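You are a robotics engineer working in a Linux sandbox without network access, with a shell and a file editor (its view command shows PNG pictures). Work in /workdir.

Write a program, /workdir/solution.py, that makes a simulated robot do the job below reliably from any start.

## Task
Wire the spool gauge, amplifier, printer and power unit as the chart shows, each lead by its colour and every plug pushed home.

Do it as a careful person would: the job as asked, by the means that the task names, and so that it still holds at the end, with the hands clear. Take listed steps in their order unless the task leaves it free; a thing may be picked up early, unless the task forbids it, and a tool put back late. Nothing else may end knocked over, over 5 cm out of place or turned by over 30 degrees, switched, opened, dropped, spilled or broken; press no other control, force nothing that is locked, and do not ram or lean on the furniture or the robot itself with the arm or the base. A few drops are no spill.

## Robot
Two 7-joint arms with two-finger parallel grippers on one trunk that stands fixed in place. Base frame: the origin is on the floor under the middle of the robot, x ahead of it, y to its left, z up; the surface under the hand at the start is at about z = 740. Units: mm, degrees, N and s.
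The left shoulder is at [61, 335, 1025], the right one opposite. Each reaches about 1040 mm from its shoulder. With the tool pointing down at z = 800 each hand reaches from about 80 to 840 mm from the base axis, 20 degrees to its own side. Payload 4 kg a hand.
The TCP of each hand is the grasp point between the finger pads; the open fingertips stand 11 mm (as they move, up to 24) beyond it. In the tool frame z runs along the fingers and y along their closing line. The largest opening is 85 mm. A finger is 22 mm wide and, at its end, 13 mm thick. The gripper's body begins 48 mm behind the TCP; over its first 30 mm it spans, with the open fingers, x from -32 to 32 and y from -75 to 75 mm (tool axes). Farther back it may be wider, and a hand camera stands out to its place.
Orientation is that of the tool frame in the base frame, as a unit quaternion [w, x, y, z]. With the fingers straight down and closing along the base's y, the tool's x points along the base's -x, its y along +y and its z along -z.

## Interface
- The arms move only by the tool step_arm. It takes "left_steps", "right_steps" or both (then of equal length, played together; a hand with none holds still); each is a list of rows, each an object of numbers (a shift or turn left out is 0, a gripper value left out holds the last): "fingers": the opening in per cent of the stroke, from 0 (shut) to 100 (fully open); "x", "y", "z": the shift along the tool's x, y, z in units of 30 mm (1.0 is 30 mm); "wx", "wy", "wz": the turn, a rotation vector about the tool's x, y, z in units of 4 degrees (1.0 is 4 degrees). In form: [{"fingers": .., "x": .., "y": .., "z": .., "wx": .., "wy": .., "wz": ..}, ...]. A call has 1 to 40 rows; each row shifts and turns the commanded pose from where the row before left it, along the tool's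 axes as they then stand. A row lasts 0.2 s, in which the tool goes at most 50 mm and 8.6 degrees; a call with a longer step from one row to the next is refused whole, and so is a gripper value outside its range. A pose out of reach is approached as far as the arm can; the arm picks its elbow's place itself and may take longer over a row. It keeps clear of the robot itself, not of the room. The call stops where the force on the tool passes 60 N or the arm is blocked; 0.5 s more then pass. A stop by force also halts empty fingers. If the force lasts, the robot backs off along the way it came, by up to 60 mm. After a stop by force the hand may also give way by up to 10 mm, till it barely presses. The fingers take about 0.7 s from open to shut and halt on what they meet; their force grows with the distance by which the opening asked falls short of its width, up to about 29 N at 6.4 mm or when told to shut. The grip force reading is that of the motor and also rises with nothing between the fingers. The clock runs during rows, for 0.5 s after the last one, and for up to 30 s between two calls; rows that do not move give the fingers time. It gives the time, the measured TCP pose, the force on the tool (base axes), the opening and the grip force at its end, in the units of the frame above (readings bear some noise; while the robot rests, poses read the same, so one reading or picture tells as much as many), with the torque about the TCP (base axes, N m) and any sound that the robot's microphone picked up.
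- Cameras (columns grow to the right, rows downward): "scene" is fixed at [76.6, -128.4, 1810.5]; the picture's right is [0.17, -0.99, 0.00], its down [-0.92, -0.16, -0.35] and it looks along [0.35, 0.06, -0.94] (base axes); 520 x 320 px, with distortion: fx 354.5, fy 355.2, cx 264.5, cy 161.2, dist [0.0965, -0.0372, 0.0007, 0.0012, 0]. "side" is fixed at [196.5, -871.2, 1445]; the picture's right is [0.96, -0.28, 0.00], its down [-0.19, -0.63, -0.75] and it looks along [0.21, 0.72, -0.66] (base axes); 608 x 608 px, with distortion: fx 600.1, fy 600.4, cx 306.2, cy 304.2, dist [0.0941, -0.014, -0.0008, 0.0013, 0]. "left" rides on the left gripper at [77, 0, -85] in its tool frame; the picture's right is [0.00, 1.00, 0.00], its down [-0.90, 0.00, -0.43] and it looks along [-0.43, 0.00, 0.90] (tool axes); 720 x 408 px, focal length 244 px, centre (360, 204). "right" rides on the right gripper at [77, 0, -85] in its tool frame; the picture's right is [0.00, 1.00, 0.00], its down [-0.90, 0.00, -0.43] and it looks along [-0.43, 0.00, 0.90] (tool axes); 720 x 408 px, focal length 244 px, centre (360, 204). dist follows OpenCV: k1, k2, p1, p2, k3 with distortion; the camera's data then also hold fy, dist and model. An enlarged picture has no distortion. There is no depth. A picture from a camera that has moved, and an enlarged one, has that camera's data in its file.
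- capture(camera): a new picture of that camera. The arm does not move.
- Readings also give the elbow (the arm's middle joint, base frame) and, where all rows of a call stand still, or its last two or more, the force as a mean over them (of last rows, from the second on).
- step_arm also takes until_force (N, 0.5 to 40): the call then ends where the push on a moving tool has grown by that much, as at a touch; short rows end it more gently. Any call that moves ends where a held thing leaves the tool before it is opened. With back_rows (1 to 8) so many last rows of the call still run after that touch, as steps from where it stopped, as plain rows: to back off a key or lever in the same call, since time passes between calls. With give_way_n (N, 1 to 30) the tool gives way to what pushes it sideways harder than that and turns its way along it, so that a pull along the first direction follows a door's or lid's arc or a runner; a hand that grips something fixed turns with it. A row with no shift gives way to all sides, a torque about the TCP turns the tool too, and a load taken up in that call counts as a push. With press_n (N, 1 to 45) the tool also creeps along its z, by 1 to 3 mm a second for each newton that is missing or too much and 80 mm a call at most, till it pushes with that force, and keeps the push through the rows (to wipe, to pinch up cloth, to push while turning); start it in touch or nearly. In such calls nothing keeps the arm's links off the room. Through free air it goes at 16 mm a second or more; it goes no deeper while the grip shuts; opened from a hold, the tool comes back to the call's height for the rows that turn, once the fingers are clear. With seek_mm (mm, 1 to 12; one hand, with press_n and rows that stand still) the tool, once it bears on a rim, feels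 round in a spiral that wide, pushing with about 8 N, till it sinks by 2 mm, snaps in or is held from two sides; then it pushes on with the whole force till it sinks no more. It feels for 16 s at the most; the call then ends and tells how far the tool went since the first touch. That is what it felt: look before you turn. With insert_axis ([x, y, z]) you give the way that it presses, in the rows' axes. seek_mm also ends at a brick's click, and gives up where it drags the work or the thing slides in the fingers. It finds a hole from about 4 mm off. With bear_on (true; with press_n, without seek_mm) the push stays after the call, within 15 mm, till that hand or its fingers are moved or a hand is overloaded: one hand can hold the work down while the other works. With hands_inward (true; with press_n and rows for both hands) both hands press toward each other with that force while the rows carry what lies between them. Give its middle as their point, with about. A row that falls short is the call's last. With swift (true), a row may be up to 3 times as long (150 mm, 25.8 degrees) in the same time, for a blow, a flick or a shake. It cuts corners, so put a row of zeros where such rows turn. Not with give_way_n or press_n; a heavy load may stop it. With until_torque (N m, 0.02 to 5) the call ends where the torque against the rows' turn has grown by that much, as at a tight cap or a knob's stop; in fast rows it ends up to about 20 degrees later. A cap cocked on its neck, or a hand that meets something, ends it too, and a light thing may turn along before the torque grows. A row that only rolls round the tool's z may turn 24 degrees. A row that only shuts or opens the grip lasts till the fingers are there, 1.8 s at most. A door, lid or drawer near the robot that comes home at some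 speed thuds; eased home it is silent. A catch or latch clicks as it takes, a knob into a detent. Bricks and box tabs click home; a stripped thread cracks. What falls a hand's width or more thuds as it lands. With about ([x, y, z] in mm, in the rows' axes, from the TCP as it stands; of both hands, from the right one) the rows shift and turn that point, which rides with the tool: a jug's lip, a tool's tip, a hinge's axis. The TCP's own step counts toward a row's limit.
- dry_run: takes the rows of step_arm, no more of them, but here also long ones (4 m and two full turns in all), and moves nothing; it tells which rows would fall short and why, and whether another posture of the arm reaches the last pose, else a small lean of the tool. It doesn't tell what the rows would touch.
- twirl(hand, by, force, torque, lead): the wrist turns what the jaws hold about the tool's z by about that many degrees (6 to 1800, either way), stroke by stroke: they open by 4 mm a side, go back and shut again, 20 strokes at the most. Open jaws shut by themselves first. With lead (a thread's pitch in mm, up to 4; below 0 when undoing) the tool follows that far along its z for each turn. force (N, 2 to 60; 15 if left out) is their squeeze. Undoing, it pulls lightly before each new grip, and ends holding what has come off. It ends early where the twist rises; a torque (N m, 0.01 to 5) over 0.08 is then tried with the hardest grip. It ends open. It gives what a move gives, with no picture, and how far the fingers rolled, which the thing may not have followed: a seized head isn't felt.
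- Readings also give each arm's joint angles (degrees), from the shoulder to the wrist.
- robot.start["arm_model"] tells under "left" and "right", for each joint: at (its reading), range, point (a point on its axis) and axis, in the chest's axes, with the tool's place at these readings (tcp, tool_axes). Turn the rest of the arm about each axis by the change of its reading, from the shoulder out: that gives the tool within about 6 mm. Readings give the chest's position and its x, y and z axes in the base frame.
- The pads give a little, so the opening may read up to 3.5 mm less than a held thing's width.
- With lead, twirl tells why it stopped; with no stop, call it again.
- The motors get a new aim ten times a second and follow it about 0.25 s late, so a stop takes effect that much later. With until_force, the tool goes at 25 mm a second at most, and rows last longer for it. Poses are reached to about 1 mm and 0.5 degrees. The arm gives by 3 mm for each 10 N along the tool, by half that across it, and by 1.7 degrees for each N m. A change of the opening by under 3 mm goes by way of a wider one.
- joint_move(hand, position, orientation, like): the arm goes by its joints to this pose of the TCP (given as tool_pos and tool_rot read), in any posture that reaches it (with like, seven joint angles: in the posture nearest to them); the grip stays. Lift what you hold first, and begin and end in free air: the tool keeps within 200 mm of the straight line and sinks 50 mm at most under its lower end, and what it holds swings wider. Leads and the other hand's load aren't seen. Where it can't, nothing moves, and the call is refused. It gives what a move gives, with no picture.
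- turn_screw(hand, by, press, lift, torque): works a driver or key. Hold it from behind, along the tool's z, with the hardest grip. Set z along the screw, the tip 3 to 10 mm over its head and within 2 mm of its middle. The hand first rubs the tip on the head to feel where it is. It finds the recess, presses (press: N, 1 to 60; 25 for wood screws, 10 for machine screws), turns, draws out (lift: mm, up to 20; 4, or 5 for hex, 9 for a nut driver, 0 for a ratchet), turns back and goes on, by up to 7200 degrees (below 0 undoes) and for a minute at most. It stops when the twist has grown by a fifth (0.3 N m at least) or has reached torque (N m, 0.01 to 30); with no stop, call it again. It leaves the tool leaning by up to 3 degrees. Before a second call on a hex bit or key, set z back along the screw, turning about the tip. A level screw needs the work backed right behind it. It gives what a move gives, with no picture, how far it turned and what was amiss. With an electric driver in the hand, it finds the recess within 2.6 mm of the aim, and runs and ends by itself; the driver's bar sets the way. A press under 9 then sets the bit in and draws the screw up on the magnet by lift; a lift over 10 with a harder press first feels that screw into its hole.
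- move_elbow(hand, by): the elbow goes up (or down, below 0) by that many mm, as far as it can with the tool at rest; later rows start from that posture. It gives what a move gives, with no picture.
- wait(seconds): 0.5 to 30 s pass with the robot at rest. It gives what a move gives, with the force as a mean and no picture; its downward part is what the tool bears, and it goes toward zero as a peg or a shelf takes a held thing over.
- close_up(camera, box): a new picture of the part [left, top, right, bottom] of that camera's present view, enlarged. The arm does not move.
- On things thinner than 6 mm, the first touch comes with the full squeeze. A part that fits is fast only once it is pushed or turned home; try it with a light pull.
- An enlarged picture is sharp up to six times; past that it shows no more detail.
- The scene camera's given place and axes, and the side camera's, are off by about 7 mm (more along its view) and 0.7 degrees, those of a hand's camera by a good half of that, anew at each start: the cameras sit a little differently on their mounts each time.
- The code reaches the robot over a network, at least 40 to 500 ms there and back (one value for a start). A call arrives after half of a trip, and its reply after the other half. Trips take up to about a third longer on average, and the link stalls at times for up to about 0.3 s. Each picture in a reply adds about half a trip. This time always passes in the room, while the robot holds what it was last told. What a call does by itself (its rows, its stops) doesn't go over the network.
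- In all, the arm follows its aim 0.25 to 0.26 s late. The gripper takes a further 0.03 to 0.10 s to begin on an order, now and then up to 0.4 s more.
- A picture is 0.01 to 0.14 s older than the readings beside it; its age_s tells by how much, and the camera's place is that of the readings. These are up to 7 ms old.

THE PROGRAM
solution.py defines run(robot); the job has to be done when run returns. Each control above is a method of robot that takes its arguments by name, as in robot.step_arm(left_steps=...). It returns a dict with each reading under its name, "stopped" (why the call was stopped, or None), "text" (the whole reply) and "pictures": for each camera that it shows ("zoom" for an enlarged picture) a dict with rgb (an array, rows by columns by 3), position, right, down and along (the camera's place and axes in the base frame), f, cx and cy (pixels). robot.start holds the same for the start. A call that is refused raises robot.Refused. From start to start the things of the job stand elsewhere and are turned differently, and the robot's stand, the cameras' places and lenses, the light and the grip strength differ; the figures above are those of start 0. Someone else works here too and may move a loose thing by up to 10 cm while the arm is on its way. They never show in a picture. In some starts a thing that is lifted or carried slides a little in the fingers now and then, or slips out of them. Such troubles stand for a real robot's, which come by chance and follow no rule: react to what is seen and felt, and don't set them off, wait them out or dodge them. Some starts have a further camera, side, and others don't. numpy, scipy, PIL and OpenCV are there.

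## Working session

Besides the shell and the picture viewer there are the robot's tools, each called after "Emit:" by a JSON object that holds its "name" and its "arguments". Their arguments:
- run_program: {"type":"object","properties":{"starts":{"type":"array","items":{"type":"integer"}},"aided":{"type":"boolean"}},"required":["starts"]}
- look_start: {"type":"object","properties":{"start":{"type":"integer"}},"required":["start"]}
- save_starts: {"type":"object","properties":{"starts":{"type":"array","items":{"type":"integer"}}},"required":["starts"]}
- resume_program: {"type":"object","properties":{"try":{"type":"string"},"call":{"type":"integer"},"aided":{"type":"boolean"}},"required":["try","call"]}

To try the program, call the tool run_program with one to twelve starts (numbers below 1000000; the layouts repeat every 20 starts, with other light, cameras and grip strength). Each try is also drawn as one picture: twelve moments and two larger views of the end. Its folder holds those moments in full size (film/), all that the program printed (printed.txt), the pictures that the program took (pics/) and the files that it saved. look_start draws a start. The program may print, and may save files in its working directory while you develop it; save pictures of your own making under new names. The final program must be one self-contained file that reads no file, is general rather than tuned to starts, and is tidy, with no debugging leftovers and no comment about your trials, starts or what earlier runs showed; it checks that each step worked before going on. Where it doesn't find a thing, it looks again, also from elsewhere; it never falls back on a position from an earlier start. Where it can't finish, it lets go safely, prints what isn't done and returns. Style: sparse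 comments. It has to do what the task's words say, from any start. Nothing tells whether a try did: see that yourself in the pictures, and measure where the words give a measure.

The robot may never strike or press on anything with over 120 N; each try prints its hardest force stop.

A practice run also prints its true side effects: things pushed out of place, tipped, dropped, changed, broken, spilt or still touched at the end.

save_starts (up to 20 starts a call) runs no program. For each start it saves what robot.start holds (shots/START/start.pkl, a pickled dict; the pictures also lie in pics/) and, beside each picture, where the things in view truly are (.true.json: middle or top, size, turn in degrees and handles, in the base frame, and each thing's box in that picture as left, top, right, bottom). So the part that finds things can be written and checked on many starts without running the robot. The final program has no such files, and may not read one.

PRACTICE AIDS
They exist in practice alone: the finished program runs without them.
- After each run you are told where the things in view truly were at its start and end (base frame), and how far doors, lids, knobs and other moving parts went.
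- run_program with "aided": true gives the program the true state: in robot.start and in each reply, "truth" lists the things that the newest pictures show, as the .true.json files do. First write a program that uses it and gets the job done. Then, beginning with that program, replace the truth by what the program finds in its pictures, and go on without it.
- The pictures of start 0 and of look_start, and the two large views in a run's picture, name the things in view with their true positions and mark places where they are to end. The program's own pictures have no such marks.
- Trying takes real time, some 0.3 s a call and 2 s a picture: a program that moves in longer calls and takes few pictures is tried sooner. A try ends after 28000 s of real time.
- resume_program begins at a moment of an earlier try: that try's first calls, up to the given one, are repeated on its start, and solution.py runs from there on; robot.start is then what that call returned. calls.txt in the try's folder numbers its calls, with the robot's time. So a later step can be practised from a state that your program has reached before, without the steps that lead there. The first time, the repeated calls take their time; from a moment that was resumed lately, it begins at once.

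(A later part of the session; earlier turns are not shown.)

```bash
cd /workdir && cat src/f_job.py
```

```text
# --------------------------------------------------------------------- job

TILT = 8.0  # the lean keeps the fingers' links off a unit's face
GRIP_BACK = 4.0  # the pads hold a plug this far behind its middle
GRIP_HEIGHT = tip_drop(TILT) + 0.8
OVER_CABLE = 2 * CABLE
TRAVEL_HEIGHT = 125.0
CARRY_HEIGHT = 100.0
DRAG_HEIGHT = 55.0
CABLE_GAP = 20.0
GRIP_WIDTHS = {"round": 14.8, "small": 12.9, "flat": 18.1, "on edge": 12.0}
HELD_SCORES = {"round": 0.75, "small": 0.62, "flat": 0.42}
WATCH_PLACES = {"left": (-190, 330, 355), "right": (-190, -290, 355)}
# Along the row, the leads to the gauge belong left of this, the others right of it.
DIVIDE = socket_offsets("amplifier")["DATA"] + SOCKET_PITCH / 2
MOST_ROUNDS = 70


class CannotFinish(Exception):
    pass


def other(side):
    return "left" if side == "right" else "right"


def heading_of(vector):
    return np.degrees(np.arctan2(vector[..., 1], vector[..., 0]))


def open_gap(plug):
    return 2 * plug.half + 9


def among(plug, plugs):
    return any(p.colour == plug.colour and np.linalg.norm(p.middle - plug.middle) < 14
               for p in plugs)


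def finger_lift(near, plug):
    """How high the fingers must stay for the cables beside the plug; None if it is covered."""
    def share(layer, xs, ys):
        return near.at(layer, plug.at([[(x, y, 0) for x in xs for y in ys]])).mean()

    along = np.arange(-GRIP_BACK - 14, -GRIP_BACK + 14.1)
    body = np.arange(1 - plug.half, plug.half - 0.9)
    beside = np.arange(plug.half + 1.5, plug.half + 17)
    lift = 0.0
    for colour, layer in near.layers.items():
        own = colour == plug.colour
        for sign in (-1, 1):
            ys = sign * beside[4 if own or colour == "black" else 0:]
            if share(layer, along, ys) < 0.04:
                continue
            thick = cv2.erode(layer, np.ones((15, 15)))
            if share(thick, along, ys + 3 * sign) > 0.02 \
                    or (not own and share(layer, along, body) > 0.05):
                return None
            lift = OVER_CABLE
    return lift


class Hold:
    """How a plug sits in a hand."""

    def __init__(self, side, plug, pose):
        self.side, self.colour, self.kind = side, plug.colour, plug.kind
        self.gap = open_gap(plug)
        self.offset = (plug.middle - pose[:3]) @ tool_axes(*pose[3:])
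        self.offset[1] = 0
        self.level_tilt = pose[4] - plug.pitch

    def plug(self, pose):
        return Plug(self.colour, pose[:3] + tool_axes(*pose[3:]) @ self.offset, pose[3],
                    pose[4] - self.level_tilt, kind=self.kind)

    def pose(self, middle, heading, roll=0.0):
        tilt = np.clip(self.level_tilt, 3, 22)
        return pose_of(middle - tool_axes(heading, tilt, roll) @ self.offset, heading, tilt, roll)


class Wiring:
    """Draws the leads to their sides, then plugs in the inner ends, then the outer ends.

    The inner ends are those at the amplifier. In that order the leads seldom hook each other.
    """

    def __init__(self, robot):
        self.arms = Arms(robot)
        self.station = self.survey = None
        self.wiring = {}  # colour: (inner socket, outer socket)
        self.ends = {}  # colour: {open socket: the loose plug that belongs in it}
        self.table_tones = {}
        self.seated = {}  # socket: (hand that looked, where the plug was seen)
        self.setbacks = dict.fromkeys(COLOURS, 0)  # failed steps since a lead's last good one
        self.draws = dict.fromkeys(COLOURS, 0)
        self.holding = []  # hands that wait with a plug in their fingers
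        self.snags = []  # plugs whose pick failed where they lay
        self.phantoms = []  # what looked like a plug from afar only
        self.tried = []  # places where a cable was towed or raked

    def run(self):
        self.turn_wrists_over()
        self.find_units()
        self.read_wiring()
        for _ in range(MOST_ROUNDS):
            if self.open_sockets() and not self.arms.popped:
                self.next_step()
            elif self.inspect_all() and not self.open_sockets():
                return
        raise CannotFinish("too many tries")

    # ---- getting to know the room

    def turn_wrists_over(self):
        for x, y, z in [(390, 300, 1120), (430, 380, 1100), (360, 440, 1140), (470, 300, 1080)] * 2:
            poses = {side: pose_of([x, y * sign, z], 0) for side, sign in SIDES.items()}
            waiting = [side for side in SIDES if not self.arms.in_posture(side)]
            if waiting:
                self.arms.move({side: [poses[side]] for side in SIDES}, gap=STROKE, rest=1)
            for side in waiting:
                self.arms.take_posture(side, poses[side])

    def camera_pose(self, target, heading, back=170.0, up=170.0, tilt=29.0):
        """Puts the camera behind and above this place in the row of sockets."""
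        heading += self.station.heading
        camera = self.station.world([0, target, SOCKET_HEIGHT + up]) - ahead(heading) * back
        return pose_of(camera - tool_axes(heading, tilt) @ CAMERA_IN_TOOL, heading, tilt)

    def shoot_row(self, targets, heading, **stand):
        self.arms.move({s: [self.camera_pose(targets[s], heading, **stand)] for s in SIDES}, rest=1)
        self.arms.settle(*SIDES)
        return [(s, self.arms.look(s, box=[120, 10, 600, 282]).picture) for s in SIDES]

    def find_amplifier(self):
        for side, x, y in [("right", 430, -200), ("right", 350, -120), ("left", 430, 150),
                           ("right", 500, -300), ("left", 350, 300)]:
            away = pose_of([390, 420 * SIDES[other(side)], 1120], 0)
            self.arms.move({side: [pose_of([x, y, 1080], 0, 22)], other(side): [away]}, rest=1)
            station = find_amplifier(self.arms.look(side))
            if station:
                return station
        raise CannotFinish("the amplifier was not found")

    def find_units(self):
        station = self.station = self.find_amplifier()
        shots = []
        for left, right in [(220, -200), (330, -320), (140, -400), (420, -140)]:
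            new = self.shoot_row({"left": left, "right": right}, 0, back=200, up=150, tilt=29)
            shots += new
            for name in [n for n in UNITS if n not in station.middles]:
                middle = find_unit([View(picture) for _, picture in new], station, name)
                if middle is not None:
                    station.middles[name] = middle
            if len(station.middles) == len(UNITS):
                break
        else:
            raise CannotFinish("not every unit was found")
        row = station.local(list(station.middles.values()))[:, 1]
        for heading in (-35, 35):
            shots += self.shoot_row({"left": row.max() - 30, "right": row.min() + 90}, heading)
        shots += self.shoot_row({"left": 130, "right": row.min() + 30}, 0)
        self.survey = Survey(self.watch())
        self.station.outline = table_outline(self.survey.maps)
        self.station, self.arms.fixes = calibrate(shots, station, self.feel_table())
        self.station.outline = table_outline(self.watch())

    def feel_table(self):
        """The table's height, from two touches on bare places that agree."""
        heights = []
        for place in [(-240, -480), (-130, -420), (-200, -300), (-130, -150), (-240, -50)]:
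            spot = self.survey.free_spot(self.station.world([*place, 0]))
            pose = pose_of(spot + UP * tip_drop(TILT), self.station.heading, TILT)
            self.arms.move({"right": [moved(pose, UP * 70), moved(pose, UP * 20)]}, gap=24, rest=1)
            if not self.arms.move({"right": [moved(pose, -UP * 20)]}, speed=3, until_force=4):
                heights = sorted([*heights, self.arms.pose("right")[2] - tip_drop(TILT)])
            self.arms.move({"right": [moved(pose, UP * 70)]})
            if len(heights) > 1 and heights[1] - heights[0] < 1.3:
                return np.mean(heights[:2])
        raise CannotFinish("the table was not felt")

    def read_wiring(self):
        chart = self.station.world([[x, y, z] for x, z in ((150, 60), (280, 300))
                                    for y in (-230, 230)])
        for side, place, tilt in [("right", (-110, 0, 340), 44), ("right", (-150, -50, 340), 40),
                                  ("left", (-110, 30, 340), 42), ("right", (-70, 0, 380), 38)]:
            pose = pose_of(self.station.world(place), self.station.heading, tilt)
            self.arms.move({side: [pose], **self.making_way(side)}, gap=STROKE, rest=1)
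            wiring = read_chart(self.arms.look(side, chart))
            if wiring:
                self.wiring = {colour: sorted(keys, key=lambda key: key[0] != "amplifier")
                               for colour, keys in wiring.items()}
                return
        raise CannotFinish("the chart could not be read")

    def watch_pose(self, side):
        return pose_of(self.station.world(WATCH_PLACES[side]), self.station.heading)

    def aside(self, side):
        return pose_of([400, 520 * SIDES[side], self.station.table_z + 355], 0)

    def watch(self, shift=(0, 0, 0)):
        """A map of the table from each hand."""
        self.arms.move({s: [moved(self.watch_pose(s), shift)] for s in SIDES}, rest=2)
        if not any(shift):
            for side in SIDES:
                self.arms.keep_posture(side, self.watch_pose(side))
        maps = [Map(self.arms.look(s, box=[130, 0, 590, 240]), self.station,
                    (-400, -700), (0, 700), 1.25) for s in SIDES]
        self.table_tones = {side: m.table for side, m in zip(SIDES, maps)}
        return maps

    def look_around(self):
        """Finds the loose plugs; looks from elsewhere too if one is missing."""
        maps = []
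        for shift in [(0, 0, 0), (50, 90, -60), (-40, -110, 0)]:
            maps += self.watch(shift)
            self.survey = Survey(maps)
            self.ends = {colour: self.loose_plugs(colour) for colour in self.wiring}
            if sum(map(len, self.ends.values())) == len(self.open_sockets()):
                break

    # ---- choosing what to do

    def open_sockets(self, colour=None):
        return [key for c, keys in self.wiring.items() for key in keys
                if key not in self.seated and colour in (None, c)]

    def side_of(self, colour):
        """1 for a lead that runs to the left of the amplifier, -1 for one to the right."""
        return np.sign(self.station.local(self.station.socket(*self.wiring[colour][1]))[1])

    def loose_plugs(self, colour):
        def misfit(plug, key):
            outward = ahead(plug.heading) @ self.station.axes[:, 1] * self.side_of(colour)
            return np.linalg.norm(plug.middle - self.station.socket(*key)) \
                + 150 * outward * (1 if key[0] == "amplifier" else -1)

        sockets = self.open_sockets(colour)
        if not sockets:
            return {}
        plugs = [p for p in self.survey.plugs(colour) if not among(p, self.phantoms)]
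        plugs = plugs[:len(sockets)]
        costs = np.reshape([misfit(p, key) for p in plugs for key in sockets], (-1, len(sockets)))
        return {sockets[k]: plugs[i] for i, k in zip(*linear_sum_assignment(costs))}

    def draw_step(self, colour, above):
        """(rank, action) for drawing a lead to its side, or None if that is not called for."""
        (inner, outer), ends, side = self.wiring[colour], self.ends[colour], self.side_of(colour)
        places = {key: self.station.local(p.middle) for key, p in ends.items() if p.plain}
        again = self.draws[colour] > 0
        if inner in self.seated or outer not in places or self.draws[colour] > 2:
            return None
        if inner in places:
            leeway = 110 if not above and (again or self.setbacks[colour] > 1) else 15
            if (DIVIDE - places[inner][1]) * side < leeway:
                return None
        beside = [c for c in self.wiring if self.side_of(c) == side and c != colour]
        on_top = any(self.survey.covers(colour, c) for c in beside if len(self.ends[c]) == 2)
        hooked = [self.ends[c].get(self.wiring[c][1]) for c in above
                  if self.wiring[c][0] not in self.seated
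                  and (again or self.survey.covers(colour, c))]
        hooked = [p for p in hooked if p and np.linalg.norm(p.middle - ends[outer].middle) > 280]
        depth = -np.mean([place[0] for place in places.values()])
        return depth + 50 * on_top + 60 * again, partial(self.draw_out, ends[outer], *hooked[:1])

    def steps_for(self, colour):
        """(rank, action) for what could be done next with this lead; low ranks come first."""
        (inner, outer), ends, side = self.wiring[colour], self.ends[colour], self.side_of(colour)
        own_side = [c for c in self.wiring if self.side_of(c) == side]
        above = [c for c in self.wiring if c not in own_side and self.survey.covers(c, colour)]
        draw = self.draw_step(colour, above)
        steps = [draw] if draw else []
        if inner in ends:
            depth = -self.station.local(ends[inner].middle)[0]
            rank = max(depth - 60, 170 + depth / 10) + 400 * bool(draw) + 1000 * bool(above)
            steps.append((rank + 150 * (not ends[inner].plain),
                          partial(self.connect, ends[inner], inner)))
        if outer in ends:
            early = any(self.wiring[c][0] not in self.seated for c in own_side)
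            rank = 600 + abs(self.station.local(self.station.socket(*outer))[1]) + 2000 * early
            steps.append((rank + 400 * (not ends[outer].plain),
                          partial(self.connect, ends[outer], outer)))
        if len(ends) < len(self.open_sockets(colour)):
            steps.append((590 if inner in self.seated else 1500,
                          partial(self.fetch_lost_end, colour)))
        steps.sort(key=lambda step: step[0])
        stuck = self.setbacks[colour] - 3
        if steps and stuck > 0:
            return [(steps[0][0] + 150 * stuck, steps[(stuck + 1) // 2 % len(steps)][1])]
        return steps

    def next_step(self):
        self.look_around()
        steps = [(*step, colour) for colour in self.wiring for step in self.steps_for(colour)]
        _, action, colour = min(steps, key=lambda step: step[0])
        self.setbacks[colour] = 0 if action() else self.setbacks[colour] + 1

    # ---- moving about

    def has_room(self, pose, gap):
        return self.station.clearance(hand_points(pose, gap)).min() > 2

    def reach(self, heading, poses_for, sides):
        """The first (hand, heading) with which all these poses can be reached, or None."""
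        heading = self.station.heading + wrap(heading - self.station.heading)
        headings = [heading] + [heading - 360 * np.sign(heading)] * bool(abs(heading) > 110)
        for turned in headings:
            for side in sides:
                if self.arms.can_follow({side: poses_for(turned), **self.making_way(side)}):
                    return side, turned
        return None

    def sides_for(self, *points):
< truncated lines 317-462 >
...arms.aim[side], 0.15 * (start - self.arms.aim[side])[:3])
            pose = self.raised(slack, pose[2] - self.station.table_z)
        if held:
            self.lower(side, pose)
        return held

    def set_aside(self, hold, origin, goal, twist=0.0):
        """Lays the plug down half way to the goal; twist is the hand's turn against the plug."""
        turn = wrap(origin.heading - self.station.heading) / 2
        spot = self.survey.free_spot((origin.middle + goal) / 2, hold.colour)
        self.set_down(hold, spot, wrap(turn + twist))
        self.let_go(hold.side, hold.gap)

    def lay_flat(self, hold):
        """Rolls a flat plug that stands on edge over, each time the other way."""
        side = hold.side
        plug = hold.plug(self.arms.aim[side])
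        spot = self.survey.free_spot(plug.middle, plug.colour)
        sign = 1 if self.setbacks[hold.colour] % 2 else -1
        for roll in (55 * sign, -55 * sign, 0):
            pose = hold.pose(spot + UP * 27, plug.heading, roll)
            path = [self.raised(self.arms.aim[side], DRAG_HEIGHT), moved(pose, UP * 25), pose]
            if not roll or self.has_room(pose, hold.gap) and self.arms.can_follow({side: path}):
                break
        self.arms.move({side: path}, speed=25, rest=1)
        self.arms.grip(side, hold.gap)
        away = moved(pose, -40 * tool_axes(*pose[3:])[:, 2])
        upright = self.raised(pose_of(away[:3], plug.heading, TILT))
        self.arms.move({side: [away, upright]}, speed=30, rest=1)

    def draw_out(self, *plugs):
        """Draws a lead by its outer plug until its inner plug lies on its own side.

        Two leads that hook each other are drawn apart, with a hand on each.
        """
        draws = []
        for plug in plugs:
            sign, lane = self.side_of(plug.colour), self.station.local(plug.middle)[0]
            end = self.station.world([lane, DIVIDE + sign * (20 + LEAD_LENGTHS[plug.kind]), 0])
            spot = self.survey.free_spot(end, plug.colour, self.station.axes[:, 1] * sign)
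            goal = pose_of(spot + UP * GRIP_HEIGHT, self.station.heading + 70 * sign, TILT)
            hold = self.take(plug, goal, spot)
            if not hold:
                break
            draws.append((hold, spot, 70 * sign))
            self.holding.append(hold.side)
        guard = {"until_force": 14} if len(draws) > 1 else {}
        done = [self.set_down(*draw, DRAG_HEIGHT, **guard) for draw in draws]
        for (hold, *_), drawn in zip(draws, done):
            self.let_go(hold.side, hold.gap)
            self.draws[hold.colour] += drawn
        self.holding = []
        return any(done)

    # ---- plugging in

    def connect(self, plug, key):
        socket = self.station.socket(*key)
        goal = pose_of(socket + UP * 18 - self.station.axes[:, 0] * 15, self.station.heading, TILT)
        self.draws[plug.colour] = max(self.draws[plug.colour], 1)
        hold = self.take(plug, goal)
        return bool(hold) and self.deliver(hold, key)

    def check_hold(self, hold):
        """The hold as the hand's camera shows it, or None if it is no good for plugging in."""
        pose = self.arms.pose(hold.side)
        expected = hold.plug(pose)
        expected.half -= 0.3  # the pads hide its edges
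        view = self.arms.look(hold.side, expected.at([[-45, -15, 0], [50, 15, 0]]))
        seen = fit_plug(view, self.table_tones[hold.side], expected, [3, 1, 1.5, 1, 4])
        if seen.score < HELD_SCORES[hold.kind] - 0.05 * self.setbacks[hold.colour]:
            return None
        if abs(seen.pitch - expected.pitch) < 3.5 \
                and np.linalg.norm(seen.middle - expected.middle) < 2.8:
            return hold
        hold = Hold(hold.side, seen, pose)
        return hold if abs(hold.level_tilt - TILT) < 13 and hold.offset[0] < 0.5 else None

    def deliver(self, hold, key):
        side, socket, axis = hold.side, self.station.socket(*key), self.station.axes[:, 0]

        def before(distance, height=0.0):
            middle = socket - axis * (BODY + PLUG_SIZES[hold.kind][2] + distance) + UP * height
            return hold.pose(middle, self.station.heading)

        origin = hold.plug(self.arms.aim[side])
        held = self.carry(hold, before(65, 35))
        for seek in (4, 7):
            checked = held and self.check_hold(hold)
            if not checked:
                break
            hold = checked
            self.arms.move({side: [before(14, 8), before(7)]}, speed=20, rest=1)
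            self.arms.move({side: [before(3)]}, speed=6, rest=1)
            if self.holds(hold) and self.push_home(hold, seek):
                self.let_go(side, hold.gap)
                return self.confirm(side, hold.colour, key)
            self.arms.move({side: [moved(self.arms.aim[side], -axis * 22), before(65, 35)]},
                           speed=15, rest=2)
            held = self.holds(hold)
        if held:
            self.set_aside(hold, origin, socket - axis * 140)
        else:
            self.let_go(side, hold.gap)
        return False

    def push_home(self, hold, seek):
        """True once the plug is heard to snap in."""
        self.arms.press(hold.side, self.station.axes[:, 0], 22, seek)
        if self.arms.reply["stopped"] and self.holds(hold) and not self.arms.heard("snap"):
            self.arms.press(hold.side, self.station.axes[:, 0], 28, 1)
        return self.arms.heard("snap")

    def look_at_socket(self, side, colour, key):
        """The plug of this colour that stands in the socket, or None."""
        socket = self.station.socket(*key)
        home = Plug(colour, socket - self.station.axes[:, 0] * BODY, self.station.heading)
        for shift in [(-30, 0, 0), (0, 35, 0)]:
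            pose = pose_of(socket + self.station.axes @ shift, self.station.heading, TILT)
            self.arms.move({side: [self.raised(pose, 140)]}, rest=2)
            view = self.arms.look(side, home.at([[-45, -40, 0], [25, 40, 0]]))
            plug = fit_plug(view, self.table_tones[side], home, [4, 1.8, 0.3, 3, 1], with_pin=False)
            if plug.score > 0.55:
                return plug
        return None

    def confirm(self, side, colour, key):
        plug = self.look_at_socket(side, colour, key)
        if plug:
            self.seated[key] = side, plug.middle
            self.station.taken.add(key)
        return plug is not None

    def inspect_all(self):
        """Looks at every seated plug again, and pushes home any that has worked loose."""
        colours = {key: colour for colour, keys in self.wiring.items() for key in keys}
        axis, sound = self.station.axes[:, 0], True
        self.arms.popped = False
        for side in SIDES:
            own = [key for key, (hand, _) in self.seated.items() if hand == side]
            self.arms.move(self.making_way(side))
            for key in sorted(own, key=lambda k: -SIDES[side] * self.station.socket(*k)[1]):
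                plug = self.look_at_socket(side, colours[key], key)
                crept = (self.seated[key][1] - plug.middle) @ axis if plug else np.inf
                if crept < 0.65:
                    continue
                sound = False
                del self.seated[key]
                self.station.taken.discard(key)
                if plug:
                    self.reseat(side, plug, key, crept)
        return sound

    def reseat(self, side, plug, key, crept):
        """Pushes a plug back in; one that may have left its catch is plugged in anew."""
        axis = self.station.axes[:, 0]
        pose = moved(self.grip_pose(plug), UP * (SOCKET_HEIGHT - plug.height - 2))
        self.arms.grip(side, open_gap(plug))
        self.lower(side, pose)
        self.arms.grip(side, 0)
        hold = Hold(side, plug, self.arms.pose(side))
        if crept < 2.5 and self.holds(hold):
            self.arms.move({side: [moved(self.arms.aim[side], axis * 22)]}, speed=2, until_force=18)
            if self.arms.reply["stopped"]:
                self.let_go(side, hold.gap)
                self.confirm(side, hold.colour, key)
                return
        self.arms.move({side: [moved(self.arms.aim[side], -axis * 22)]}, speed=8)
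        self.arms.popped = False
        self.deliver(hold, key)

    # ---- moving a lead whose plug cannot be gripped

    def shift_lead(self, plug, spot):
        self.snags = [p for p in self.snags if p.colour != plug.colour]
        boot = plug.at([-BODY - 9, 0, 0])
        path = self.survey.trace(plug.colour, boot, plug.heading + 180, 420)
        path = np.concatenate([plug.at([[-x, 0, 0] for x in (0, 6, 12, 18)]), path])
        cramped = self.station.local(plug.middle)[0] > -70
        done = cramped and (self.tow(plug.colour, path[:22], 400) or self.rake(path[:30]))
        if not (done or self.tow(plug.colour, path, spot=spot)):
            self.phantoms.append(plug)

    def fetch_lost_end(self, colour):
        """Shifts the cable where it goes out of sight."""
        self.phantoms = [p for p in self.phantoms if p.colour != colour]
        known = [self.station.socket(*key) for key in self.wiring[colour] if key in self.seated] \
            + [plug.middle for plug in self.ends[colour].values()] + [self.station.world([0, 0, 0])]
        self.tow(colour, self.survey.trace_back(colour, known[0]))

    def may_back_up(self, colour, start, direction):
        """False if the stiff cable, moved this way, could push its far plug off the table."""
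        for plug in self.ends[colour].values():
            if np.linalg.norm((plug.middle - start)[:2]) > 80:
                return self.station.on_table(plug.middle + 80 * direction, 25)
        return len(self.open_sockets(colour)) < 2 or not self.station.on_table(start, 100)

    def drawback(self, point):
        """A cost for setting the fingers down where they were before, or among hanging cables."""
        x, y, _ = self.station.local(point)
        rows = [self.station.local(self.station.socket(*key))[1] for key in self.seated]
        return 300 * sum(np.linalg.norm((point - p)[:2]) < 22 for p in self.tried[-6:]) \
            + 3 * max(0, x + 125) * any(abs(y - row) < 50 for row in rows)

    def cable_grips(self, colour, path, most_cost):
        """Poses for gripping the cable along this path, the best first."""
        others = self.survey.others(colour)
        pads = np.array([[(x, y, 0) for x in range(-14, 15, 2) for y in range(-24, 25, 2)]], float)
        poses, clutter = {}, np.zeros(len(path))
        for i in range(7, len(path) - 2):
            heading = heading_of(path[i - 2] - path[i + 2])
            heading -= 180 * round((heading - self.station.heading) / 180)
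            poses[i] = self.raised(pose_of(path[i], heading), FINGER_REACH + 0.8)
            clutter[i] = 7000 * self.survey.grid.at(others, path[i] + pads @ frame(heading).T).mean()
        costs = {i: 6 * i + clutter[i] + self.drawback(path[i]) for i, pose in poses.items()
                 if self.has_room(pose, CABLE_GAP) and self.station.on_table(path[i], 10)}
        # A cable that passes under this one shows only before and after the crossing.
        order = sorted(costs, key=lambda i: costs[i] + clutter[max(i - 9, 0):i + 10].max())
        return [poses[i] for i in order if costs[i] < most_cost]

    def tow(self, colour, path, most_cost=np.inf, spot=None):
        """Grips the cable, and takes the start of the path to the spot or to a free place."""
        for pose in self.cable_grips(colour, path, most_cost)[:24:2]:
            pull = unit((pose[:3] - path[0]) * [1, 1, 0])
            if not self.may_back_up(colour, path[0], pull):
                pull = -pull
            goal = self.survey.free_spot(path[0] + pull * 55, colour, pull) if spot is None else spot
            end = moved(pose, (goal - path[0]) * [1, 1, 0])
            while not (self.has_room(end, CABLE_GAP) and self.station.on_table(end[:3], 25)) \
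                    and np.linalg.norm(end - pose) > 30:
                end = pose + 0.85 * (end - pose)
            plan = self.reach(pose[3], lambda _: [self.raised(pose), pose, end],
                              self.sides_for(pose[:3]))
            if not plan:
                continue
            side = plan[0]
            self.tried.append(pose[:3])
            self.go_over(side, pose, CABLE_GAP)
            if self.lower(side, pose) < 2.5 and 1 < self.arms.grip(side, 0) < 9:
                start = moved(pose, UP * 20 + (end - pose)[:3] / 5)
                path = [start, moved(end, UP * 20), moved(end, UP * 4)]
                guard = {"until_force": 7} if self.seated else {}
                self.arms.move({side: path}, speed=20, **guard)
            self.let_go(side, CABLE_GAP)
            return True
        return False

    def rake(self, path):
        """Sets the shut fingers down between the lead and the units, and draws the lead away."""
        tilt, axis = 22.0, self.station.axes[:, 0]
        axes = tool_axes(self.station.heading, tilt)
        corner = axes @ [FINGER_HALF_WIDTH, 0, FINGER_REACH]
        nearest = -2 * FINGER_HALF_WIDTH * np.cos(np.radians(tilt)) - 2.5
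        spots = []
        for i, (x, y, _) in enumerate(self.station.local(path)):
            wanted = x + 4 + np.interp(i, [3, 7], [9, CABLE])
            pose = pose_of(self.station.world([min(wanted + 2, nearest), y, 0]) - corner,
                           self.station.heading, tilt)
            cost = 6 * i + 25 * max(0, wanted - nearest) + self.drawback(pose[:3])
            if cost < 600 and all(self.has_room(moved(pose, UP * z), 0) for z in (20, 40)):
                spots.append((cost, pose))
        for _, pose in sorted(spots, key=lambda spot: spot[0])[:6]:
            plan = self.reach(pose[3], lambda _: [self.raised(pose), pose], self.sides_for(pose[:3]))
            if not plan:
                continue
            side = plan[0]
            self.tried.append(pose[:3])
            self.go_over(side, pose, 0)
            if self.lower(side, moved(pose, -UP)) < 18:
                down = moved(self.arms.aim[side], -UP * 1.5)
                distance = np.clip(self.station.local(down[:3])[0] + 92, 30, None)
                self.arms.move({side: [down, moved(down, -axis * distance)]}, speed=8)
            self.let_go(side, 0)
            return True
        return False

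    # ---- the end

    def withdraw(self):
        if not self.station:
            return
        for side in SIDES:
            if self.arms.pose(side)[2] < self.station.table_z + 135:
                self.arms.aim[side] = self.arms.pose(side)
                self.let_go(side, 28)
        self.arms.move({side: [self.watch_pose(side)] for side in SIDES}, rest=1)


def run(robot):
    job = Wiring(robot)
    try:
        job.run()
    except (CannotFinish, robot.Refused) as trouble:
        print("Not finished:", trouble)
        for name, label in job.open_sockets():
            print(f"No plug is home in socket {label} of the {name}.")
    job.withdraw()
```

```bash
cd /workdir && sed -n 315,465p src/f_job.py
```

```text
    def sides_for(self, *points):
        """The free hands, the handier first: an arm folds up badly close to its own foot."""
        def effort(side):
            distances = self.arms.distance(side, points)
            return max(400 - distances.min(), 0) + 3 * max(distances.max() - 680, 0) \
                + 0.1 * distances.mean()
        return sorted((side for side in SIDES if side not in self.holding), key=effort)

    def making_way(self, side):
        """The path on which the other hand makes way for this one."""
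        return {s: [self.aside(s)] for s in SIDES if s != side and s not in self.holding}

    def go_over(self, side, pose, gap):
        """Brings this hand over the pose at travel height, and the other one out of the way."""
        away = self.making_way(side)
        if away and np.linalg.norm((self.arms.aim[other(side)] - pose)[:3]) < 280:
            self.arms.move(away)
        return self.arms.move({side: [self.raised(pose)], **away}, gap=gap, rest=2)

    def raised(self, pose, height=TRAVEL_HEIGHT):
        return moved(pose, UP * (self.station.table_z + height - pose[2]))

    def lower(self, side, pose):
        """Goes down gently to the pose; gives the height at which the hand came to rest over it."""
        start = self.arms.aim[side]
        if np.abs(start - moved(pose, UP * 25)).max() > 2:
            over = moved(pose, UP * max(25, start[2] - pose[2] - 25))
            self.arms.move({side: [over, moved(pose, UP * 25)]}, speed=35, rest=1)
        if not self.arms.move({side: [pose]}, speed=4, until_force=4):
            self.arms.move({side: [moved(self.arms.aim[side], UP * 0.8)]}, speed=4)
        return self.arms.pose(side)[2] - pose[2]

    def let_go(self, side, gap):
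        self.arms.grip(side, gap)
        pose = self.arms.aim[side]
        self.arms.move({side: [moved(pose, UP * 20), self.raised(pose, 140)]}, speed=35, rest=1)

    # ---- picking a plug up

    def grip_pose(self, plug, heading=None):
        heading = plug.heading if heading is None else heading
        back = GRIP_BACK + (GRIP_HEIGHT - plug.height) * np.tan(np.radians(TILT))
        return self.raised(pose_of(plug.middle - ahead(heading) * back, heading, TILT), GRIP_HEIGHT)

    def plan_pick(self, plug, goal):
        """(hand, its heading, whether it can go on to the goal), or None."""
        def picking(heading, *after):
            grip = self.grip_pose(plug, heading)
            return [self.raised(grip), grip, self.raised(grip), *after]

        if among(plug, self.snags) or not self.station.on_table(plug.middle, 10):
            return None
        sides = self.sides_for(plug.middle, goal[:3])
        for turn, after in [(0, [goal]), (0, []), (180, [])]:
            plan = self.has_room(self.grip_pose(plug, plug.heading + turn), open_gap(plug)) \
                and self.reach(plug.heading + turn, lambda h: picking(h, *after), sides)
            if plan:
                return *plan, bool(after)
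        return None

    def take(self, plug, goal, spot=None):
        """A hold on the plug by a hand that reaches the goal; else it betters the plug's place.

        A plug that cannot be gripped is moved by its cable, to the spot if one is given.
        """
        for _ in range(3):
            plan = self.plan_pick(plug, goal)
            if not plan:
                break
            side, heading, direct = plan
            self.go_over(side, moved(self.grip_pose(plug, heading), ahead(heading) * 20),
                         open_gap(plug))
            seen, near = self.look_closely(side, plug)
            if seen is None:
                self.phantoms.append(plug)
                return None
            turn = wrap(seen.heading - plug.heading)
            settled = np.linalg.norm(seen.middle - plug.middle) < 20 and abs(turn) < 25
            plug, target = seen, Plug(seen.colour, seen.middle, heading + turn, kind=seen.kind)
            if not settled or not self.has_room(self.grip_pose(target), open_gap(plug)):
                continue
            lift = finger_lift(near, target)
            if lift is None:
                break
            hold = self.pick(side, target, lift)
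            if hold is None:
                self.snags.append(plug)
            elif hold.kind == "on edge":
                self.lay_flat(hold)
            elif direct:
                return hold
            else:
                self.set_aside(hold, plug, goal[:3], wrap(target.heading - plug.heading))
            return None
        self.shift_lead(plug, spot)
        return None

    def look_closely(self, side, guess):
        """The plug as the hand above it sees it (or None), and a map of what lies around it."""
        view = self.arms.look(side, guess.at([[x, y, 0] for x in (-55, 55) for y in (-60, 60)]))
        centre = self.station.local(guess.middle)[:2]
        near = Map(view, self.station, centre - 90, centre + 90, 0.5)
        rough = [p for p in near.plugs(guess.colour)
                 if np.linalg.norm(p.middle - guess.middle) < 50][:1]
        kinds = [kind_of(guess.colour)] + ["on edge"] * (kind_of(guess.colour) == "flat")
        starts = [Plug(p.colour, view.onto(p.middle, self.station.table_z + PLUG_SIZES[kind][1]),
                       p.heading + turn, kind=kind)
                  for p in distinct([*rough, guess], 3) for turn in (0, 180) for kind in kinds]
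        fits = [fit_plug(view, self.table_tones[side], p, [5, 2, 0.7, 4, 2]) for p in starts]
        best = max(fits, key=lambda plug: plug.score)
        return best if rough or best.score > 0.6 else None, near

    def holds(self, hold):
        return -1.1 < self.arms.width(hold.side) - GRIP_WIDTHS[hold.kind] < 1.45

    def pick(self, side, plug, lift):
        pose = self.grip_pose(plug)
        kinds = ["flat", "on edge"] if kind_of(plug.colour) == "flat" else [plug.kind]
        for height in sorted({lift, OVER_CABLE}):
            if height + self.lower(side, moved(pose, UP * height)) > OVER_CABLE + 1.6:
                break
            self.arms.grip(side, 0)
            for kind in kinds:
                lying = self.raised(pose_of(plug.middle, 0), PLUG_SIZES[kind][1])[:3]
                hold = Hold(side, Plug(plug.colour, lying, plug.heading, kind=kind),
                            self.arms.pose(side))
                if self.holds(hold):
                    return hold
            self.arms.grip(side, open_gap(plug))
        self.let_go(side, open_gap(plug))
        return None

    def carry(self, hold, target, height=CARRY_HEIGHT, **guard):
        """Lifts the plug and takes it round in front of the units; true if it is still held."""
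        top = self.raised(self.arms.aim[hold.side], height)
        back = max(0, self.station.local(top[:3])[0] + 80)
        path = [top, moved(top, -self.station.axes[:, 0] * back), target]
        self.arms.move({hold.side: path}, speed=30, rest=2, **guard)
        return self.holds(hold)

    def set_down(self, hold, spot, turn, height=CARRY_HEIGHT, **guard):
        """Brings the plug down on the spot, turned by that much from the sockets' direction."""
        side, start = hold.side, self.arms.aim[hold.side]
        pose = hold.pose(spot + UP * (hold.plug(start).height + 1.5), self.station.heading + turn)
        held = self.carry(hold, self.raised(pose, height), height, **guard)
        if self.arms.reply["stopped"]:
            slack = moved(self.arms.aim[side], 0.15 * (start - self.arms.aim[side])[:3])
            pose = self.raised(slack, pose[2] - self.station.table_z)
        if held:
            self.lower(side, pose)
```

```bash
cd /workdir && cat src/a_head.py src/b_units.py src/c_chart.py
```

```text
"""Wires the spool gauge, amplifier, printer and power unit as the chart shows.

Units: mm, degrees, N. A heading is the turn about the vertical, from base +x.
"""
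from copy import copy
from functools import partial

import cv2
import numpy as np
from scipy import ndimage
from scipy.optimize import least_squares, linear_sum_assignment
from scipy.spatial.transform import Rotation

UP = np.array([0.0, 0.0, 1.0])
SIDES = {"left": 1, "right": -1}
ROUGH_TABLE_Z = 740.0

SOCKET_HEIGHT = 40.3
SOCKET_PITCH = 48.0
UNIT_HEIGHT = 86.0
# Per unit: its sockets from left to right, and the half width of its face.
UNITS = {
    "amplifier": ({"1": "round", "2": "round", "3": "round", "4": "round",
                   "DATA": "flat", "12 V": "small"}, 152.0),
    "gauge": ({"A": "round", "B": "round", "C": "round", "D": "round"}, 99.0),
    "printer": ({"DATA": "flat"}, 50.0),
    "power unit": ({"12 V": "small"}, 41.0),
}
# Shade of the hole and of its bright rim, relative to the unit's face.
SOCKET_SHADES = {"amplifier": (-1.0, 0.0), "gauge": (-1.0, 0.7),
                 "printer": (-1.0, 0.1), "power unit": (-0.1, 1.0)}


# ---------------------------------------------------------------- geometry

def unit(v):
    v = np.asarray(v, float)
    return v / np.linalg.norm(v, axis=-1, keepdims=True)


def wrap(angle):
    return (angle + 180.0) % 360.0 - 180.0


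def ahead(heading):
    a = np.radians(heading)
    return np.stack([np.cos(a), np.sin(a), 0 * a], -1)


def frame(heading, pitch=0.0, roll=0.0):
    """Axes forward, left, up; a positive pitch lifts the forward axis."""
    return Rotation.from_euler("ZYX", [heading, -pitch, roll], degrees=True).as_matrix()


def tool_axes(heading, tilt=0.0, roll=0.0):
    """Fingers down, leaning forward by tilt, with the camera behind them."""
    return frame(heading, 0.0, roll) @ frame(0.0, tilt) @ np.diag([-1.0, 1.0, -1.0])


class View:
    """A picture with its camera; fix is a correction of the camera's mount."""

    def __init__(self, picture, fix=None):
        self.picture = picture
        self.rgb = picture["rgb"]
        self.f = picture["f"]
        self.centre = np.array([picture["cx"], picture["cy"]], float)
        axes = np.array([picture[k] for k in ("right", "down", "along")], float).T
        self.position = np.array(picture["position"], float)
        if fix is not None:
            self.position = self.position + axes @ fix[:3]
            axes = axes @ Rotation.from_rotvec(fix[3:], degrees=True).as_matrix()
        self.axes = axes

    def project(self, points):
        d = (np.asarray(points, float) - self.position) @ self.axes
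        return self.centre - 0.5 + self.f * d[..., :2] / np.maximum(d[..., 2:], 1e-3)

    def onto(self, points, z):
        """Where the lines of sight through these points reach that height."""
        rays = np.asarray(points, float) - self.position
        return self.position + rays * (z - self.position[2]) / rays[..., 2:]

    def scale(self, point):
        """Pixels to the millimetre at that point."""
        return self.f / ((point - self.position) @ self.axes[:, 2])

    def sample(self, image, points):
        uv = np.clip(self.project(points), -9, 9999).astype(np.float32)
        return cv2.remap(image, uv[..., 0], uv[..., 1], cv2.INTER_LINEAR,
                         borderMode=cv2.BORDER_REPLICATE)

    def shows(self, points, margin=1):
        uv = self.project(points)
        size = np.array(self.rgb.shape[1::-1])
        return np.all((uv >= margin) & (uv < size - 1 - margin), -1)

    def clear(self, points):
        """In the picture, and beside or above where the fingers can be."""
        d = (np.asarray(points, float) - self.position) @ self.axes
        u, v = np.abs(d[..., 0]), d[..., 1]
        depth = d[..., 2]
        free = (v < 0.1 * depth) | ((u > 0.72 * depth) & (v < 0.42 * depth))
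        return self.shows(points) & free


# ------------------------------------------------------------------- units

def socket_offsets(name):
    labels = list(UNITS[name][0])
    return {s: SOCKET_PITCH * ((len(labels) - 1) / 2 - i) for i, s in enumerate(labels)}


class Station:
    """The units, each with the middle of its row of sockets, and the row's heading."""

    def __init__(self, middles, heading):
        self.middles, self.heading = middles, heading
        self.axes = frame(heading)
        self.table_z = middles["amplifier"][2] - SOCKET_HEIGHT
        self.outline = None
        self.taken = set()

    def socket(self, name, label):
        return self.middles[name] + self.axes[:, 1] * socket_offsets(name)[label]

    def world(self, local):
        """From axes at the amplifier's middle, on the table."""
        origin = self.middles["amplifier"] - UP * SOCKET_HEIGHT
        return origin + np.asarray(local, float) @ self.axes.T

    def local(self, points):
        return (np.asarray(points, float) - self.world([0, 0, 0])) @ self.axes

    def on_table(self, points, margin):
        near, right, left = self.outline
        x, y, _ = np.moveaxis(self.local(points), -1, 0)
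        return (x > near + margin) & (y > right + margin) & (y < left - margin)

    def clearance(self, points):
        """Distance of points from the nearest unit or plug in a socket."""
        p = self.local(points)
        out = np.full(p.shape[:-1], np.inf)
        for name, middle in self.middles.items():
            m = self.local(middle)
            top = UNIT_HEIGHT + np.clip(p[..., 0] - m[0] - 15, 0, 70)
            gaps = np.stack([m[0] - p[..., 0], np.abs(p[..., 1] - m[1]) - UNITS[name][1],
                             p[..., 2] - top], -1)
            outside = np.linalg.norm(np.maximum(gaps, 0), axis=-1)
            out = np.minimum(out, outside + np.minimum(gaps.max(-1), 0))
        for key in self.taken:
            off = p - self.local(self.socket(*key))
            off[..., 0] -= np.clip(off[..., 0], -36, 0)
            out = np.minimum(out, np.linalg.norm(off, axis=-1) - 8)
        return out


def find_amplifier(view):
    """Looks for six evenly spaced dark holes in a light face."""
    red = view.rgb[..., 0].astype(np.float32)
    step = 2.0
    x, y = np.meshgrid(np.arange(420, 820, step), np.arange(-650, 500, step), indexing="ij")
    grid = np.stack([x, y, np.full_like(x, ROUGH_TABLE_Z + SOCKET_HEIGHT)], -1)
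    around = np.min([view.sample(red, grid + [0, 13 * np.cos(a), 13 * np.sin(a)])
                     for a in np.arange(8) * np.pi / 4], 0)
    hole = np.clip((around - view.sample(red, grid)) / np.median(red), 0, 0.5)
    hole = cv2.dilate(hole * view.shows(grid), np.ones((3, 3)))
    best = (0.0, None)
    for heading in np.arange(-12, 12.1, 1.5):
        row = [ndimage.shift(hole, np.round(-offset * frame(heading)[:2, 1] / step), order=0)
               for offset in socket_offsets("amplifier").values()]
        score = cv2.GaussianBlur((np.mean(row, 0) + np.min(row, 0)) / 2, (0, 0), 1)
        if score.max() > best[0]:
            middle = grid[np.unravel_index(score.argmax(), score.shape)]
            best = (score.max(), Station({"amplifier": middle}, heading))
    return best[1] if best[0] > 0.15 else None


def socket_template(name, label, step):
    y, z = np.meshgrid(*[np.arange(-11, 11.01, step)] * 2)
    outside = {"round": np.hypot(y, z) - 4.6, "small": np.hypot(y, z) - 3.4,
               "flat": np.maximum(np.abs(y) - 6.9, np.abs(z) - 2.95)}[UNITS[name][0][label]]
    hole, rim = SOCKET_SHADES[name]
    within = [np.clip(0.5 - (outside - d) / step, 0, 1) for d in (0.0, 0.7)]
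    shades = hole * within[0] + rim * (within[1] - within[0])
    return cv2.GaussianBlur(shades.astype(np.float32), (0, 0), 0.45 / step)


def socket_scores(view, name, label, middle, heading, half_width, half_height, step):
    """How well each point of the face around middle looks like that socket."""
    y, z = np.meshgrid(np.arange(-half_width - 11, half_width + 11.01, step),
                       np.arange(-half_height - 11, half_height + 11.01, step))
    grid = middle + y[..., None] * frame(heading)[:, 1] + z[..., None] * UP
    face = view.sample(view.rgb.max(2).astype(np.float32), grid)
    score = cv2.matchTemplate(face, socket_template(name, label, step), cv2.TM_CCOEFF_NORMED)
    edge = round(11 / step)
    seen = cv2.erode(view.clear(grid).astype(np.uint8), np.ones((edge + 1, edge + 1)))
    inner = np.s_[edge:edge + score.shape[0], edge:edge + score.shape[1]]
    return score * seen[inner], grid[inner]


def find_unit(views, station, name):
    """Looks along the row, beside the units already known, for this unit's sockets."""
    step, best = 0.5, (0.55, None)
    offsets = socket_offsets(name)
    for view in views:
        score, grid = socket_scores(view, name, next(iter(offsets)), station.middles["amplifier"],
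                                    station.heading, 600, 14, step)
        score = cv2.dilate(score, np.ones((7, 9)))
        score = np.mean([np.roll(score, -round(o / step), 1) for o in offsets.values()], 0)
        for other, middle in station.middles.items():
            gap = np.abs((grid - middle) @ station.axes[:, 1])
            score[gap < UNITS[name][1] + UNITS[other][1] - 10] = 0
        if score.max() > best[0]:
            point = grid[score >= score.max() - 1e-6].mean(0)
            best = (score.max(), view.onto(point, station.middles["amplifier"][2]))
    return best[1]


def measure_socket(view, station, name, label, reach):
    """The socket's pixel in this view, or None."""
    socket = station.socket(name, label)
    if not view.clear(socket) or unit(socket - view.position) @ station.axes[:, 0] < 0.38:
        return None
    score, grid = socket_scores(view, name, label, socket, station.heading, reach, reach, 0.25)
    if score.max() < (0.6 if name == "power unit" else 0.72):
        return None
    weight = np.maximum(score - (score.max() - 0.06), 0)
    if max(weight[[0, -1]].max(), weight[:, [0, -1]].max()) > 0:
        return None
    return view.project((grid * weight[..., None]).sum((0, 1)) / weight.sum())


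def calibrate(shots, station, table_z):
    """Fits the units' places and both camera mounts to the sockets in (side, picture) shots."""
    names = list(station.middles)

    def unpack(v):
        middles = {n: np.array([*v[14 + 2 * i:16 + 2 * i], v[13]]) for i, n in enumerate(names)}
        return Station(middles, v[12]), {"left": v[:6], "right": v[6:12]}

    def errors(v, marks):
        model, fixes = unpack(v)
        out = [(v - guess) / spread, model.local(list(model.middles.values()))[:, 0] / 1.0]
        for (side, picture), seen in zip(shots, marks):
            view = View(picture, fixes[side])
            for key, pixel in seen.items():
                point = model.socket(*key)
                out.append((view.project(point) - pixel) / view.scale(point) / 0.15)
        return np.concatenate(out)

    guess = np.concatenate([np.zeros(12), [station.heading, table_z + SOCKET_HEIGHT]]
                           + [station.middles[n][:2] for n in names])
    spread = np.array([3, 3, 3, 0.4, 0.4, 0.4] * 2 + [3, 0.2] + [30] * 2 * len(names))
    values = guess
    for reach, loss in [(16, "soft_l1"), (6, "soft_l1"), (3, "cauchy")]:
        model, fixes = unpack(values)
        marks = []
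        for side, picture in shots:
            view = View(picture, fixes[side])
            found = {(n, s): measure_socket(view, model, n, s, reach)
                     for n in names for s in UNITS[n][0]}
            marks.append({key: pixel for key, pixel in found.items() if pixel is not None})
        values = least_squares(errors, values, args=(marks,), loss=loss, f_scale=2.5).x
    return unpack(values)



# ------------------------------------------------------------------- chart

GLYPHS = {
    "A": "..#.. .###. .#.#. .#.#. .###. ##.## #...#",
    "B": "####. #..## #..## ####. #...# #...# ####.",
    "C": ".###. ##.## #.... #.... #.... ##.## .###.",
    "D": "####. #..## #...# #...# #...# #..## ####.",
    "1": ".##.. ###.. ..#.. ..#.. ..#.. ..#.. #####",
    "2": ".###. ##.## ...## ..##. .##.. ##... #####",
    "3": ".###. #..## ...## ..##. ...## #..## .###.",
    "4": "..##. ..##. .#.#. #..#. ##### ...#. ...#.",
}


def name_glyphs(patches, names):
    """Gives each patch of ink one of the names, or None if that is not plain."""
    shapes = [[c == "#" for c in GLYPHS[n].replace(" ", "")] for n in names]
    inks = [cv2.resize(p, (5, 7), interpolation=cv2.INTER_AREA).ravel() for p in patches]
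    match = np.corrcoef(inks, shapes)[:len(inks), len(inks):]
    rows, columns = linear_sum_assignment(-match)
    return [names[c] for c in columns] if match[rows, columns].min() > 0.55 else None


def read_chart(view):
    """{colour: [(unit, socket), (unit, socket)]}, or None if the chart is not legible."""
    rgb = np.ascontiguousarray(view.rgb[::-1, ::-1])
    tone = tones(rgb)
    tone -= np.median(tone.reshape(-1, 3), 0)
    paper = cv2.morphologyEx(tone[..., 2], cv2.MORPH_CLOSE, np.ones((15, 15)))
    ink = (paper - tone[..., 2] > 0.55).astype(np.uint8)
    _, parts, boxes, centres = cv2.connectedComponentsWithStats(ink)
    colours = [c for c in COLOURS if c not in PLUG_KINDS]
    ends = []
    for colour in colours:
        bars, count = ndimage.label(likeness(tone, colour) > 0.7)
        if not count:
            return None
        y, x = np.nonzero(bars == 1 + np.bincount(bars.ravel())[1:].argmax())
        length = max(np.ptp(x), 1)
        along = (centres[:, 0] - x.min()) / length
        rise = (np.polyval(np.polyfit(x, y, 1), centres[:, 0]) - centres[:, 1]) / length
        width, height = boxes[:, 2] / length, boxes[:, 3] / length
        letter = (np.abs(rise - 0.04) < 0.05) & (np.abs(height - 0.11) < 0.04) & (width > 0.04)
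        words = [letter & (along > -0.5) & (along < 0), letter & (along > 1) & (along < 2.15)]
        if not all(w.any() for w in words):
            return None
        last = [np.where(w, along, -9).argmax() for w in words]
        ends.append([(parts[ndimage.find_objects(parts)[k - 1]] == k).astype(np.float32)
                     for k in last])
    letters = name_glyphs([e[0] for e in ends], "ABCD")
    digits = name_glyphs([e[1] for e in ends], "1234")
    if not (letters and digits):
        return None
    wiring = {c: [("gauge", a), ("amplifier", b)] for c, a, b in zip(colours, letters, digits)}
    for colour, kind in PLUG_KINDS.items():
        wiring[colour] = [(name, label) for name, (sockets, _) in UNITS.items()
                          for label in sockets if sockets[label] == kind]
    return wiring
```

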